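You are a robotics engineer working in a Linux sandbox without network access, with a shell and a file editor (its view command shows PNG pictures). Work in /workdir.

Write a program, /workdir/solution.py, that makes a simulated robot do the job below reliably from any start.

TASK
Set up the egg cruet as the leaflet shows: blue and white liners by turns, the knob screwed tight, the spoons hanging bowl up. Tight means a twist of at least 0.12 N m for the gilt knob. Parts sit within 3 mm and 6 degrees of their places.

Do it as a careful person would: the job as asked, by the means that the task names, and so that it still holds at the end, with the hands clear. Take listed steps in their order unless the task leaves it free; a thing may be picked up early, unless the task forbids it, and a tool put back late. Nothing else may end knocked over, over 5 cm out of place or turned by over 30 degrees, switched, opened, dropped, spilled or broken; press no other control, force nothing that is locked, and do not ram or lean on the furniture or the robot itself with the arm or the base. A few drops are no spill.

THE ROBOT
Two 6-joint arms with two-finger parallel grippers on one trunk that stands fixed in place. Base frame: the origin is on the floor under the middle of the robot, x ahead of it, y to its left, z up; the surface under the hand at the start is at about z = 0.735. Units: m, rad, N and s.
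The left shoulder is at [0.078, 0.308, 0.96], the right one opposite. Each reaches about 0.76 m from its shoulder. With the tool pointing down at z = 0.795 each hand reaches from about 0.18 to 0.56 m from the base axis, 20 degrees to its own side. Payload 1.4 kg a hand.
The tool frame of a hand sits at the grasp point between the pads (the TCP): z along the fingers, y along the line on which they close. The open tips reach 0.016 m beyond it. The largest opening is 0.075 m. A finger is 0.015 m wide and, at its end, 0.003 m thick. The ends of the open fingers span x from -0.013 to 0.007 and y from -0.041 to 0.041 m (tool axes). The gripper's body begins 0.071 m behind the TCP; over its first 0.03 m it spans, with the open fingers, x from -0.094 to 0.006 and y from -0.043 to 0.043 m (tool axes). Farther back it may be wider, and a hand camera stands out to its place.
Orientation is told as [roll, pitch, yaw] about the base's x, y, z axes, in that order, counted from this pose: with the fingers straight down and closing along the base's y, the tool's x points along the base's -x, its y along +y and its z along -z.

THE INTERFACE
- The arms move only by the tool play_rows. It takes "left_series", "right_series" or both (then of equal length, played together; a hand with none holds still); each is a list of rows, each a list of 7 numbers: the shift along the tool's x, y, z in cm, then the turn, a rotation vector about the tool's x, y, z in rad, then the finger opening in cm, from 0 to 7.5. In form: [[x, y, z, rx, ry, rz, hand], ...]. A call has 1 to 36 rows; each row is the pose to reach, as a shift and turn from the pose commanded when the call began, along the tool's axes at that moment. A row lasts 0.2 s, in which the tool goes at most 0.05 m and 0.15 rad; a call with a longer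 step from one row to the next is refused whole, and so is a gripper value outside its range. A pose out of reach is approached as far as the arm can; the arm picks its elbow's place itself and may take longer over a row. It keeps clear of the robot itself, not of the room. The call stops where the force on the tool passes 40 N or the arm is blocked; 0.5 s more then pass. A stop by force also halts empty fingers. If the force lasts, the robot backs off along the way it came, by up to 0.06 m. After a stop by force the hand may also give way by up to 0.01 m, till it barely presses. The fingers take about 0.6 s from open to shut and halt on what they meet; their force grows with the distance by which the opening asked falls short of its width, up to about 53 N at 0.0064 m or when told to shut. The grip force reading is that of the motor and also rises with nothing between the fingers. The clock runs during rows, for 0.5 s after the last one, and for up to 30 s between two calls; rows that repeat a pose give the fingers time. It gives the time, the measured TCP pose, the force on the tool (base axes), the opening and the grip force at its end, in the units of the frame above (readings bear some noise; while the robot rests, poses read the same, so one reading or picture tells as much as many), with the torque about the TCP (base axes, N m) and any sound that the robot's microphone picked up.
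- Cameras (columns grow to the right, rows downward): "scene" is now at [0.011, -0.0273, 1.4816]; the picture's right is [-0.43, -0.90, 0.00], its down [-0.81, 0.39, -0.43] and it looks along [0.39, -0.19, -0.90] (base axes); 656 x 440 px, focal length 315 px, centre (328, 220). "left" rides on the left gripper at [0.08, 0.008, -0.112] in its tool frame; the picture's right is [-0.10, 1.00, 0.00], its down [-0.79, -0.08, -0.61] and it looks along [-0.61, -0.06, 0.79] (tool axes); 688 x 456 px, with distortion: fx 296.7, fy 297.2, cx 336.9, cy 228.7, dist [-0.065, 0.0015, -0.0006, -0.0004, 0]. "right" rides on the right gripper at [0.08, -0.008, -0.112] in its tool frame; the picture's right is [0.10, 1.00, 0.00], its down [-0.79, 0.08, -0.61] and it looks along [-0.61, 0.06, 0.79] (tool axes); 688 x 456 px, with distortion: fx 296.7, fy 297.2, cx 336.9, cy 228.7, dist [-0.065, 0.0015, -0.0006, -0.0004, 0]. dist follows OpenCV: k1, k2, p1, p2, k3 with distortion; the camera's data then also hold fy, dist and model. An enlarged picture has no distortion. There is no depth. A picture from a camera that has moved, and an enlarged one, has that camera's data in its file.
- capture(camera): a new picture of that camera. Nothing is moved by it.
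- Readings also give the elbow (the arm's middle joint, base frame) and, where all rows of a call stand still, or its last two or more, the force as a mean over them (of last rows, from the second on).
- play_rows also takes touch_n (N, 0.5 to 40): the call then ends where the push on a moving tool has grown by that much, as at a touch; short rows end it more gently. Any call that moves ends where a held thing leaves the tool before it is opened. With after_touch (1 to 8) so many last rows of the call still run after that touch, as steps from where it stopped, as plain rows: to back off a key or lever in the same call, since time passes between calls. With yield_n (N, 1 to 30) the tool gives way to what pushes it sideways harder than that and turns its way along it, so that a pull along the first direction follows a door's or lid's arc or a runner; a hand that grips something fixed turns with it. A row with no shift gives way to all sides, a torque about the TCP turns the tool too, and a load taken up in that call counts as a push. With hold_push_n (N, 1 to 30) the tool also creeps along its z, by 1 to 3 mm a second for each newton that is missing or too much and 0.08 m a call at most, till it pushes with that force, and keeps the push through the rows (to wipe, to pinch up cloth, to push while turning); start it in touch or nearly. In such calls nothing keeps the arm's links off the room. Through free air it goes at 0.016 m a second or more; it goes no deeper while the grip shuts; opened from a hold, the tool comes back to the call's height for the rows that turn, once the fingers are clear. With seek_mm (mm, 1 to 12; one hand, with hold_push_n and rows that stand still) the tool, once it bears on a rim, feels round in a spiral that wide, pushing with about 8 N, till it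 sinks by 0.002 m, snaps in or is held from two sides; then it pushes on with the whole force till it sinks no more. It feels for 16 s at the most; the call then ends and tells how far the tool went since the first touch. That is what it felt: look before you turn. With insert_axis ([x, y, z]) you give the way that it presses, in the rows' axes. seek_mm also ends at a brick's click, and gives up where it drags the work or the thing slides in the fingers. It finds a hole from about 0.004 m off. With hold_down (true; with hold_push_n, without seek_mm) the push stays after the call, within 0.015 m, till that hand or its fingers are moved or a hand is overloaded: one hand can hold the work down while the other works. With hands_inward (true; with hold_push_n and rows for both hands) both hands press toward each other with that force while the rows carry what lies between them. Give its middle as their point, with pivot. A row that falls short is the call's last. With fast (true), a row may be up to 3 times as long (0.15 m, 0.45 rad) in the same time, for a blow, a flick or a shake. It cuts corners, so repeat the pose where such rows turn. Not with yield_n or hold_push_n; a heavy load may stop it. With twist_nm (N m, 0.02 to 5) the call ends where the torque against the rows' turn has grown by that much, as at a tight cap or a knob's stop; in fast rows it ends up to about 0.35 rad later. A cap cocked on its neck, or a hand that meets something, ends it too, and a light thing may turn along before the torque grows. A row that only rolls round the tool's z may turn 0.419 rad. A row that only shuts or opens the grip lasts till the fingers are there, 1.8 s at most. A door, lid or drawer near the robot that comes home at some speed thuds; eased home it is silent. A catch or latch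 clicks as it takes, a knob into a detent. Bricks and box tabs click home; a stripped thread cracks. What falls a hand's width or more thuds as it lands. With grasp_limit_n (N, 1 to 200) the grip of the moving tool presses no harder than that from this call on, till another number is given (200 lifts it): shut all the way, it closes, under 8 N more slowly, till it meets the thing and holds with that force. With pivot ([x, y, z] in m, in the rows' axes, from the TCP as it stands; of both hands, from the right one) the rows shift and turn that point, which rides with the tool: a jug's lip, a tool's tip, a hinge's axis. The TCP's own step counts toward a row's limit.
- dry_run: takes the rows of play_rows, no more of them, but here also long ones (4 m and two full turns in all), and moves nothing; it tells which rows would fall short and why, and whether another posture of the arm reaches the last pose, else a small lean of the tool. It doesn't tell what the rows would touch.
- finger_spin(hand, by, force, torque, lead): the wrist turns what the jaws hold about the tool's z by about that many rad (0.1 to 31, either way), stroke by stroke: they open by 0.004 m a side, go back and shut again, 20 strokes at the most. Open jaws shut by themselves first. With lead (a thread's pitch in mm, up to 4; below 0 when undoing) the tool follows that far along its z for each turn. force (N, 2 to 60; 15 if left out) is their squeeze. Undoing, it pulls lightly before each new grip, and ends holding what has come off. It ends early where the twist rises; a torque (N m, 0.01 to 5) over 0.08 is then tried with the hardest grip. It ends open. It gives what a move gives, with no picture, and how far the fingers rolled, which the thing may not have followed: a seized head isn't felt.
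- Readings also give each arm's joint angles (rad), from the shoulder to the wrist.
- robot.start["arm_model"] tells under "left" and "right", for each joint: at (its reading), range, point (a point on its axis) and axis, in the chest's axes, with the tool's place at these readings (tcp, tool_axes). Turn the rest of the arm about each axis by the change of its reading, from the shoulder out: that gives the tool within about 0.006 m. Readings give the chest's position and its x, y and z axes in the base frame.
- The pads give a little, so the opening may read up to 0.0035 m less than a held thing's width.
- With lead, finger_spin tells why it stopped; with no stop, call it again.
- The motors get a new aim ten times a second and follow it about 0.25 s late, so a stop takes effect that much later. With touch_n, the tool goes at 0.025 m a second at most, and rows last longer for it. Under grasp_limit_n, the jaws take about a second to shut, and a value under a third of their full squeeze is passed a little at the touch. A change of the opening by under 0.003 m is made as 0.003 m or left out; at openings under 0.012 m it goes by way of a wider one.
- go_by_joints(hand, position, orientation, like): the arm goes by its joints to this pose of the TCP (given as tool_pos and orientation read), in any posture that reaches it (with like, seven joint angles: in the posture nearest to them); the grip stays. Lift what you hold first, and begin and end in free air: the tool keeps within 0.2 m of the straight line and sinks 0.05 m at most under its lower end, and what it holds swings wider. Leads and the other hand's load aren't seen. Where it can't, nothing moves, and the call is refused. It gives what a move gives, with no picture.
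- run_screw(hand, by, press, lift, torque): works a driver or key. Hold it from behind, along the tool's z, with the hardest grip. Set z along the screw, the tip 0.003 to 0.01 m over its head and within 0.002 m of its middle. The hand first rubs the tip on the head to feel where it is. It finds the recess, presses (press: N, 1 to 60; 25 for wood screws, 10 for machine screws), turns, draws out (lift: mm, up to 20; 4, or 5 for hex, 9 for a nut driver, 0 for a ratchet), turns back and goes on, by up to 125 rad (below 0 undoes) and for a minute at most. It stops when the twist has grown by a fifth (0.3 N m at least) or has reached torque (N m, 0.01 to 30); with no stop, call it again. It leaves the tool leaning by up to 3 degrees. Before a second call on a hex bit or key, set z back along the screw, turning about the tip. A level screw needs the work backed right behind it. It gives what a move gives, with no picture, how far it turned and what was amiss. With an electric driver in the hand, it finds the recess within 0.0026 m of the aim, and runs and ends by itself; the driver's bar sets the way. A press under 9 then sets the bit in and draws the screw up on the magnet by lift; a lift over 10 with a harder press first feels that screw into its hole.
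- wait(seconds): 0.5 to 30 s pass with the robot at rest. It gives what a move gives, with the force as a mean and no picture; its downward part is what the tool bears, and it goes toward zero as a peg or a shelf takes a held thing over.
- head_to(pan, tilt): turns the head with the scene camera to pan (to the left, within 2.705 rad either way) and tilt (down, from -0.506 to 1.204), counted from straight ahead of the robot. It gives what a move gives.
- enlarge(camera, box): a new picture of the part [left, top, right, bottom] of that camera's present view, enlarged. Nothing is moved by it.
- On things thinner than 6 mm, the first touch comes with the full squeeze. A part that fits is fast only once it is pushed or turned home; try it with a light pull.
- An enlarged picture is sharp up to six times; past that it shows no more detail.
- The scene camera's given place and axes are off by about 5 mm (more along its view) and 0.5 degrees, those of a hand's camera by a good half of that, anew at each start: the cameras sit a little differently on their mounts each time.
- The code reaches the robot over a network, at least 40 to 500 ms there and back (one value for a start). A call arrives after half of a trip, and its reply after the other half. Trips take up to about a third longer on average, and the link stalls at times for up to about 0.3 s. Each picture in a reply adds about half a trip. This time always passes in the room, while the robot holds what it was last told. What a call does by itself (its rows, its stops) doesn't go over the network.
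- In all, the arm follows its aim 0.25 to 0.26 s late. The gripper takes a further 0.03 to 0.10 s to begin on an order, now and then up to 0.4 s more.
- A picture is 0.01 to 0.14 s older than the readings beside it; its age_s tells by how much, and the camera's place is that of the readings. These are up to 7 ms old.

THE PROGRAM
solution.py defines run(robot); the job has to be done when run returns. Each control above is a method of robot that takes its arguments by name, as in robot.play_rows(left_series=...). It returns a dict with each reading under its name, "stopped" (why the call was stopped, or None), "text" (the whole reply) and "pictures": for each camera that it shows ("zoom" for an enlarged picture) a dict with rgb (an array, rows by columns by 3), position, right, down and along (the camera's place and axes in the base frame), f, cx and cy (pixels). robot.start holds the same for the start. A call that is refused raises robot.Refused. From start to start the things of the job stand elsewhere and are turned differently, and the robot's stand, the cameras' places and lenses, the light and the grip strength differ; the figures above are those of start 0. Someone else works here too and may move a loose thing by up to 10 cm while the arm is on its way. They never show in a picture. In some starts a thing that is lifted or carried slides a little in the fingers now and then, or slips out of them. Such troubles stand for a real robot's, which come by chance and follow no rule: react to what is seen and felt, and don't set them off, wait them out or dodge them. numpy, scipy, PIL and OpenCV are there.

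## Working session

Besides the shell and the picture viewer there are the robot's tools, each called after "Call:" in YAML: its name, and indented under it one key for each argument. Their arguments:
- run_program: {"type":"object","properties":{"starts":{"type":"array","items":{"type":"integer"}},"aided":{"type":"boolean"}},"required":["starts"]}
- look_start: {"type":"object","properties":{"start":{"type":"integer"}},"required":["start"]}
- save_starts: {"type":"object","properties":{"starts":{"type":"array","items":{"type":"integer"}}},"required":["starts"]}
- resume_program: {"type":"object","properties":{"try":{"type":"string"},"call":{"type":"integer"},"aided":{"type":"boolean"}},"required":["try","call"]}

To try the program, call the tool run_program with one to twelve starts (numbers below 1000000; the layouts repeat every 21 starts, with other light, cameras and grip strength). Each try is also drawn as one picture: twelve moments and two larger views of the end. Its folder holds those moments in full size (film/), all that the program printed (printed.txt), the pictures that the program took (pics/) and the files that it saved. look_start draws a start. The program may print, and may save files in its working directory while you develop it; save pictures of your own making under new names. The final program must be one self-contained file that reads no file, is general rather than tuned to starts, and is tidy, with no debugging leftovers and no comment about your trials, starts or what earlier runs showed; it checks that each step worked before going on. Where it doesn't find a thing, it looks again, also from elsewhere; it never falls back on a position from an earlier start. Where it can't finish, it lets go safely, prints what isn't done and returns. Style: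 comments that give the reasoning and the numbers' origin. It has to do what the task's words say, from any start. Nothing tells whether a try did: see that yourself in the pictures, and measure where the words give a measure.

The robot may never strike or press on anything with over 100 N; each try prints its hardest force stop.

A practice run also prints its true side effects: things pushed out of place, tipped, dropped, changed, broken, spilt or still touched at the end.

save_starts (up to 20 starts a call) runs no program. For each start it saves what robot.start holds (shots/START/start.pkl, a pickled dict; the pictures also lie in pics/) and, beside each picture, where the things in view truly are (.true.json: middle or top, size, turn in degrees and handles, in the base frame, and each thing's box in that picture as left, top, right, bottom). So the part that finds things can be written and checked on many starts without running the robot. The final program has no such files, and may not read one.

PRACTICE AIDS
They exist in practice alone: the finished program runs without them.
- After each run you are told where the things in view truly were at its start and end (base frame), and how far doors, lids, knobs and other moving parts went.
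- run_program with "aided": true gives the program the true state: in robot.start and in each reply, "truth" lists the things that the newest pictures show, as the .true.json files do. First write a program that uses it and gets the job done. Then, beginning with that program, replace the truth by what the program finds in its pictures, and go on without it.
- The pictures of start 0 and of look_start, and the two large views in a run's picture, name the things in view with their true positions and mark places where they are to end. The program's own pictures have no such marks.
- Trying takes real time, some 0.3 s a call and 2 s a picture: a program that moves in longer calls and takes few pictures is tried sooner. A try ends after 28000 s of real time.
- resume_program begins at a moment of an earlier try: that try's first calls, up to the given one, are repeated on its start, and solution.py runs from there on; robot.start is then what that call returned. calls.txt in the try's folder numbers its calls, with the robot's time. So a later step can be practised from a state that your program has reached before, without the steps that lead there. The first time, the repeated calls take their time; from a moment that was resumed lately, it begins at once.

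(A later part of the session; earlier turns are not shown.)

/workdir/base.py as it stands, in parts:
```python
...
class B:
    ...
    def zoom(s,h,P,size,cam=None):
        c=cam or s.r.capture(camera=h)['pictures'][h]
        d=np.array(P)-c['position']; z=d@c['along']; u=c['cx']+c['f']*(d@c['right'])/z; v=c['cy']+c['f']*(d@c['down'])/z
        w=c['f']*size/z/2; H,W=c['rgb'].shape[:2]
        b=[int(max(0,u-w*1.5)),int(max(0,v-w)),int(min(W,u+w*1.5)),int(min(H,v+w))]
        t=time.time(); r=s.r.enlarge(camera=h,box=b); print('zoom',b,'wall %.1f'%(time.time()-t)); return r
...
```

View /workdir/start0/pics/000_scene.png

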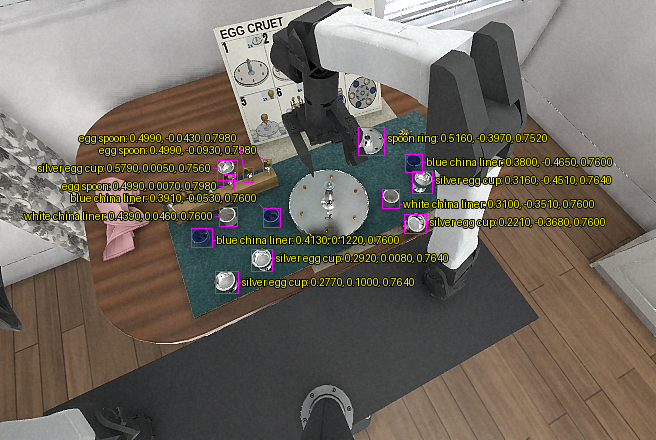

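```bash
cd /workdir && ls -la pics | head -50; ls runs/016_start4 runs/017_start4 runs/018_start4; cat runs/016_start4/printed.txt | head -30; tail -60 runs/016_start4/log.txt | cut -c1-220
```

```text
total 14644
drwxr-xr-x 2 agent agent    4096 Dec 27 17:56 .
drwxr-xr-x 8 agent agent    4096 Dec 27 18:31 ..
-rw-r--r-- 1 agent agent  828440 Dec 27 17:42 a.png
-rw-r--r-- 1 agent agent 2063828 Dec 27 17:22 b.png
-rw-r--r-- 1 agent agent 1539363 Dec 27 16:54 c.png
-rw-r--r-- 1 agent agent 2791915 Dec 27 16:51 mont0.png
-rw-r--r-- 1 agent agent 2724614 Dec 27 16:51 mont1.png
-rw-r--r-- 1 agent agent 2790452 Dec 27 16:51 mont2.png
-rw-r--r-- 1 agent agent  895534 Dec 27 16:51 mont3.png
-rw-r--r-- 1 agent agent 1337780 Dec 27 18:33 r.png
runs/016_start4:
calls.txt
film
film.png
log.txt
pics
printed.txt
rec.pkl
solution.py

runs/017_start4:
calls.txt
film
film.png
log.txt
pics
printed.txt
rec.pkl
solution.py

runs/018_start4:
calls.txt
film
film.png
log.txt
printed.txt
rec.pkl
solution.py
[238   320]   #87 white liner 0.79 [-0.2 -0.2  0.2] [-0.1  0.   0. ]
[239   321]   glide r err [ 0.3 -1.  -0.2] [-0.   0.3 -0.2] F [-0.4, 0.0, 0.9] w 39.8 
[240   323]   glide r err [0.4 0.6 1.2] [ 0.5 -0.5 -0.1] F [-0.1, -0.1, 1.9] w 39.8 
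[241   324]   jaws w 54.1 f 0.0 F [0.0, 0.7, 1.0]
[242   324]   glide r err [-0.9  0.9 -3.1] [0.2 0.1 0. ] F [2.9, 1.2, -1.1] w 54.1 
[242   324] SEATED -0.0002843730559206614
[243   327]   travel r err [-0.5  1.8 -3.3] [ 0.2 -0.2 -0.1] F [1.0, 0.0, 1.7] w 54.1 
[246   329] SURVEY missing {} new 
[246   329] TAKE blue liner left cost 0.38 [493.8 161.5 745.6] t0.2 y-0 pitch 45 -> [ 490.3 -166.9  788.8] t0.0 y-30
[247   331]   travel l err [3.3 0.2 2.1] [-0.6 -0.6  0.4] F [-0.7, -0.3, 2.1] w 54.7 
[248   332]   #88 blue liner 0.87 [-7.5  0.5  1.1] [0.3 0.7 0. ]
[249   333]   glide l err [-1.7 -0.8 -0.6] [ 0.1 -0.  -0.2] F [0.5, 0.7, 0.1] w 54.7 
[250   334]   glide l err [ 0.1  0.3 -0.5] [0.1 0.1 0. ] F [-1.0, 0.2, 1.0] w 54.7 
[251   335]   jaws w 39.4 f 16.1 F [0.6, 0.3, 0.4]
[252   337]   glide l err [-2.3  0.1 -6.6] [ 0.2  0.9 -0.1] F [-0.2, 0.2, -1.6] w 39.4 
[253   340]   travel l err [-0.7  0.2 -1.7] [0.5 0.5 0.1] F [-3.0, 3.4, 0.9] w 39.4 
[254   342]   #89 cruet 0.68 [0.9 0.  0.2] [ 0.1  0.3 -0.1]
[254   342]   #90 blue liner 0.82 [-0.3  0.2 -0.3] [0.  0.1 0. ]
[255   344]   glide l err [-2.   1.8 -4. ] [0.2 0.2 0.2] F [-2.5, 2.1, 0.5] w 39.4 
[256   345]   #91 cruet 0.65 [1.2 0.3 0.1] [0.  0.3 0.1]
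[256   345]   #92 blue liner 0.78 [0.2 0.1 0. ] [ 0.  -0.2 -0.1]
[257   346]   glide l err [-2.1  1.2  1.1] [ 0.3  0.  -0.1] F [-0.8, 0.2, 0.2] w 39.4 
[258   347]    TEXT play_rows ["stopped in row 3 (left hand): the force on the tool changed by as much as was asked; the commanded pose now lies on the row's line, as far along as the tool got"]
[258   347]   glide l err [-0.7  0.3 19.3] [ 0.2 -0.  -0.2] F [0.3, -0.4, -0.7] w 39.4 stopped in row 3 (left hand): the force on the tool changed by as much as was asked; the commanded pose now lies on the row's line, a
[259   348]   jaws w 53.4 f 0.0 F [0.0, 0.3, 0.0]
[260   348]   glide l err [ 0.3 -0.6 -0.4] [-0.3 -0.2 -0.1] F [4.4, -4.0, -1.1] w 53.4 
[260   348] SEATED 0.017773538428481506
[262   352]   travel l err [ 5.3 -0.9 -4. ] [-0.5 -0.4 -0.6] F [1.3, 0.6, 0.7] w 53.4 
[265   354] SURVEY missing {} new 
[265   354] TAKE ring right cost 0.21 [ 623.  -471.6  750.1] t2.4 y-0 pitch 35 -> [ 422.5 -205.4  848.8] t0.0 y-0
[266   357]   travel r err [-0.5  1.6  1.4] [ 0.1 -0.5 -0.2] F [4.5, -1.6, 0.3] w 41.8 
[267   358]   #93 ring 0.55 [ 3.9 -5.  -0.9] [ 0.7  2.2 -1.7]
[268   359]   glide r err [ 0.2  0.8 -0.3] [ 0.1 -0.5  0.3] F [3.4, -0.4, 0.6] w 41.8 
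[269   359]   glide r err [0.1 0.  0.2] [ 0.3  0.4 -0.1] F [-8.1, 3.7, 1.1] w 41.8 
[270   361]   jaws w 28.2 f 36.9 F [-1.3, 0.5, 0.2]
[271   362]   glide r err [ -5.7   2.9 -16.8] [ 0.9  2.7 -0.1] F [10.1, -3.5, -3.2] w 28.2 
[272   366]   travel r err [-2.3 -0.5 -4. ] [-0.1  2.1 -0.1] F [0.7, 0.7, 0.9] w 28.2 
[273   367]   #94 cruet 0.58 [1.8 0.6 0.6] [ 0.1 -0.5  0.3]
[273   367]   #95 ring 0.85 [ 2.4 -0.5  0.1] [-0.1  1.9 -3.7]
[274   369]   glide r err [-0.7 -1.  -3.3] [-0.1  0.5 -0.1] F [3.0, 1.3, -1.5] w 28.2 
[275   370]   #96 cruet 0.60 [1.8 1.  1.5] [0.1 0.1 0.3]
[275   370]   #97 ring 0.83 [ 0.  0. -0.] [0. 0. 0.]
[276   371]   glide r err [-1.3 -0.7  0.4] [-0.   0.1 -0.1] F [-1.5, -0.4, -1.8] w 28.2 
[277   373]    TEXT play_rows ["stopped in row 5 (right hand): the force on the tool changed by as much as was asked; the commanded pose now lies on the row's line, as far along as the tool got"]
[277   373]   glide r err [-2.3  0.7  3.4] [-0.1  0.7 -0.2] F [1.5, -0.6, 0.3] w 28.2 stopped in row 5 (right hand): the force on the tool changed by as much as was asked; the commanded pose now lies on the row's line, a
[278   373]   jaws w 42.2 f 0.1 F [-0.5, 0.4, -0.5]
[279   374]   glide r err [ 1.1  0.2 -1.5] [ 0.1 -0.4 -0. ] F [0.4, -0.6, -0.8] w 42.2 
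[279   374] SEATED 0.0019485358888481352
[280   376]   travel r err [ 1.5 -0.2 -3.1] [ 0.2 -0.7  0.2] F [0.5, -1.3, 1.2] w 42.2 
[282   379]   travel r err [2.2 1.  4. ] [ 0.3 -1.2  0.1] F [-1.4, 0.0, -0.2] w 75.1 
[283   381]   #98 cruet 0.60 [ 0.2  0.3 -0.2] [-0.1 -0.3  0.2]
[284   382]   #99 ring 0.87 [-0.3  0.4  0.2] [-0.1  0.2 -0.2]
[285   384]   travel r err [4.3 1.9 3.1] [ 0.1 -1.   0.1] F [1.0, 1.0, 2.0] w 75.1 
[286   385]   #100 cruet 0.60 [ 2.  -0.3 -0.5] [ 0.2 -0.4  0. ]
[287   386]   #101 ring 0.72 [ 0.8 -0.5  0.2] [ 0.1 -0.2 -0.2]
[288   388]   travel r err [2.1 0.2 5.1] [ 0.4 -1.  -0.5] F [0.9, 0.0, 0.9] w 75.1 
[289   389]   #102 cruet 0.64 [-3.4 -0.3  0.1] [-0.3  0.6  1. ]
[290   390]   #103 ring 0.79 [-2.1  0.1  0.2] [-0.4  0.4 -0.4]
[291   393]   travel r err [ 3.3  0.9 -4. ] [ 0.3 -0.6  0.6] F [0.6, -0.5, 0.0] w 75.1 
[291   393] END
```

```bash
cd /workdir && cat runs/017_start4/log.txt | cut -c1-260 | tail -40; cat runs/018_start4/log.txt | cut -c1-260; sed -n 1,5p runs/016_start4/calls.txt | cut -c1-200; wc -l runs/016_start4/calls.txt
```

```text
[112   176]   #56 spoon 0.50 [-1.1 -1.6  3. ] [-2.5 -0.3  0.9]
[113   177]   glide r err [2.1 0.2 0.5] [ 0.3  0.1 -0.2] F [-3.0, -1.8, -0.9] w 34.7 
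[114   177]   glide r err [-1.9 -0.4 -4.5] [-0.2  0.1  0.2] F [0.5, -0.3, -0.6] w 34.7 
[115   180]   jaws w 4.4 f 17.9 F [6.7, 3.4, 1.4]
[116   183]   glide r err [-0.9  0.8  0.8] [-0.4 -0.5  0.2] F [-2.1, -0.6, -0.1] w 4.4 
[117   183]   #57 spoon 0.54 [ 7.7  7.9 -4.8] [ 2.3 -1.7 -0.2]
[118   185]   travel r err [-2.5  1.2 -2.2] [-0.8 -0.1  0.3] F [1.4, -0.5, 0.6] w 4.4 
[119   186]   #58 cruet 0.72 [ 0.3 -0.2  0.7] [ 0.   0.2 -2.2]
[119   186]   #59 spoon 0.63 [ 4.   3.1 -0.2] [ 1.8 -1.9  0.1]
[120   187]   glide r err [1.1 0.8 2.7] [ 0.5 -0.3  0.4] F [-0.4, 0.8, 0.1] w 4.4 
[121   189]   #60 cruet 0.74 [ 0.  -0.2  0.4] [-0.   0.2 -2.1]
[121   189]   #61 spoon 0.60 [-1.9 -2.   2. ] [-0.2  0.2  0.1]
[122   190]   glide r err [ 0.9 -1.5 -0. ] [-0.   0.2 -0.2] F [-0.3, -0.5, 0.1] w 4.4 
[123   194]   glide r err [-0.6 -0.6  3.3] [-0.   0.1 -0.2] F [0.3, -0.2, 2.7] w 4.4 
[124   195]   jaws w 18.4 f 0.1 F [1.5, -0.1, 1.3]
[125   195]   glide r err [-0.7  0.3 -5.6] [-0.1  0.4 -0.3] F [0.3, 0.0, -1.1] w 18.4 
[125   195] SEATED 0.001757717478007348
[126   198]   travel r err [-1.1  1.4  0.3] [-0.2 -0.2  0.1] F [0.3, -0.4, 1.4] w 18.4 
[129   200] SURVEY missing {} new 
[129   200] TAKE spoon right cost 0.40 [554.3   4.  748.4] t0.8 y-0 pitch 35 -> [ 402.7 -170.5  780.8] t0.0 y-120
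[130   203]   travel r err [ 0.9 -2.  -7.9] [-0.4  0.9 -0.5] F [5.0, 2.3, 1.7] w 36.4 
[131   204]   #62 spoon 0.42 [2.3 6.7 0. ] [-0.4 -1.8  2.1]
[132   204]   glide r err [ 0.2 -1.1  1.1] [ 0.2 -0.1 -0.1] F [-8.4, -3.8, -1.1] w 36.4 
[133   205]   glide r err [-0.1  2.4  5.7] [ 0.3 -0.6  0.4] F [-5.1, -2.4, 0.3] w 36.4 
[134   206]   jaws w 4.4 f 14.2 F [-1.3, -0.4, -0.1]
[135   209]   glide r err [-1.8  1.5  6.6] [ 0.3 -0.9  0.3] F [-2.9, -1.7, -0.2] w 4.4 
[136   210]   #63 spoon 0.62 [ 2.1 10.7 -5.4] [ 1.3 -0.5  0.9]
[137   214]   travel r err [-1.1  0.8  1.6] [ 0.1 -0.3  0.6] F [0.3, 0.4, -0.3] w 4.4 
[138   215]   #64 cruet 0.72 [-0.6 -0.6  0.8] [ 0.2  0.3 -0.8]
[138   215]   #65 spoon 0.61 [ 4.8 -3.7 -3.1] [-0.4 -1.  -0.2]
[139   216]   glide r err [0.  0.3 0.9] [-0.1 -0.5  0. ] F [-1.1, -0.7, 0.8] w 4.4 
[140   217]   #66 cruet 0.71 [-0.8 -0.1  0.4] [ 0.2  0.3 -0.6]
[140   217]   #67 spoon 0.48 [-0.2 -0.1  1.9] [-1.8 -0.8  0.9]
[141   219]   glide r err [ 0.6  2.6 -1.3] [ 0.2  0.1 -0.1] F [-0.9, -0.7, 0.1] w 4.4 
[142   224]   glide r err [-0.5  3.5  1.9] [0.8 0.1 0.2] F [-0.3, 0.9, 0.4] w 4.4 
[143   225]   jaws w 18.4 f 0.0 F [0.4, 0.9, 0.7]
[144   226]   glide r err [-0.7  0.7 -4.5] [0.1 0.5 0.1] F [0.3, 0.1, -0.9] w 18.4 
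[144   226] SEATED 0.000379671219502109
[145   228]   travel r err [-0.3 -0.   1.9] [0.1 0.1 0. ] F [-0.6, 1.6, -0.9] w 18.4 
[146   229] END
[  0    59] start 144.2 [0.4199, -0.201, 0.8868] [0.037, -0.031, 0.199] [-0.9, 0.7, -0.3] [0.02, 0.01, -0.01] 0.0405 0.0 0.049 None None None
[  0    59] ['stopped', 'text', 'time_s', 'left_tool_pos', 'left_orientation', 'left_force', 'left_torque', 'left_grip_width', 'left_grasp_force', 'left_joint angles', 'left_elbow', 'right_tool_pos', 'right_orientation', 'right_force', 'right_torque', 'right_g
[  1    59] wait 146.7 [0.4199, -0.201, 0.8868] [0.037, -0.031, 0.199] [0.5, 0.3, 0.7] [0.03, 0.01, 0.05] 0.0405 0.0 0.049 None None None
[  2    60] shut 148.5 [0.4198, -0.2012, 0.8852] [0.039, -0.03, 0.199] [-1.2, 1.1, -0.4] [-0.01, -0.02, -0.03] 0.0265 16.2 0.045 None None None
[  3    61] open 149.3 [0.4198, -0.2011, 0.8849] [0.039, -0.03, 0.201] [0.7, 1.1, 0.7] [-0.01, -0.03, -0.02] 0.0347 0.0 0.045 None None None
[  4    66] {'by': 0.5} 154.7 [0.4196, -0.2013, 0.8836] [0.043, -0.005, -0.295] [0.9, 1.0, 0.8] [-0.03, 0.0, 0.05] 0.0415 0.1 0.492 0.506 1 None
[  5    71] {'by': 0.5} 160.4 [0.4213, -0.2008, 0.8853] [0.043, 0.01, -0.792] [0.8, -0.3, 1.2] [-0.05, 0.0, 0.0] 0.0415 0.1 0.949 0.506 1 None
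[  6    77] {'by': 0.5, 'lead': 1} 166.5 [0.4207, -0.2014, 0.8837] [0.03, 0.035, -1.295] [1.2, -0.4, -0.2] [-0.02, 0.01, -0.01] 0.0415 0.0 1.429 0.506 1 None
[  7   116] {'by': 0.5, 'lead': 1, 'torque': 0.2} 239.2 [0.4225, -0.2035, 0.8805] [0.005, 0.056, -1.916] [0.9, 1.1, -0.3] [0.06, 0.01, -0.03] 0.0751 0.0 2.053 0.227 3 None
[  8   152] {'by': 2.0} 314.1 [0.4246, -0.2072, 0.8777] [-0.005, 0.056, -1.932] [-0.2, -0.6, -0.7] [0.01, 0.02, -0.01] 0.0748 0.1 2.056 0.052 3 None
[  9   195] {'by': 2.0, 'lead': 1} 390.2 [0.4217, -0.208, 0.8701] [-0.025, 0.072, -1.942] [-0.1, -0.2, 0.2] [0.01, 0.04, 0.03] 0.0751 0.1 2.054 0.052 3 None
[  9   195] END
1 4.9 s play_rows
2 8.5 s play_rows
3 9.8 s head_to
4 9.8 s capture
5 10.3 s enlarge
291 runs/016_start4/calls.txt
```

```bash
cd /workdir && ls runs/002_start1/pics | head -40; ls runs/003_start4/pics | head -30; cat runs/018_start4/printed.txt; cat runs/002_start1/solution.py | head -40
```

```text
000_left.json
000_left.png
000_right.json
000_right.png
000_scene.json
000_scene.png
000_left.json
000_left.png
000_right.json
000_right.png
000_scene.json
000_scene.png
001_zoom.json
001_zoom.png
002_zoom.json
002_zoom.png
003_zoom.json
003_zoom.png
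004_zoom.json
004_zoom.png
005_zoom.json
005_zoom.png
006_zoom.json
006_zoom.png
007_zoom.json
007_zoom.png
008_zoom.json
008_zoom.png
009_zoom.json
009_zoom.pngcat: runs/002_start1/solution.py: No such file or directory
```

```bash
cd /workdir && python - <<'E'
import cv2,glob,numpy as np
fs=sorted(glob.glob('runs/003_start4/pics/*zoom.png'))[:12]
ims=[cv2.resize(cv2.imread(f),(400,268)) for f in fs]
for i,im in enumerate(ims): cv2.putText(im,fs[i][-12:],(5,20),0,0.6,(0,255,255),2)
while len(ims)%4: ims.append(np.zeros_like(ims[0]))
cv2.imwrite('pics/a.png',np.vstack([np.hstack(ims[i:i+4]) for i in range(0,len(ims),4)]))
E
```

```text
(no output)
```

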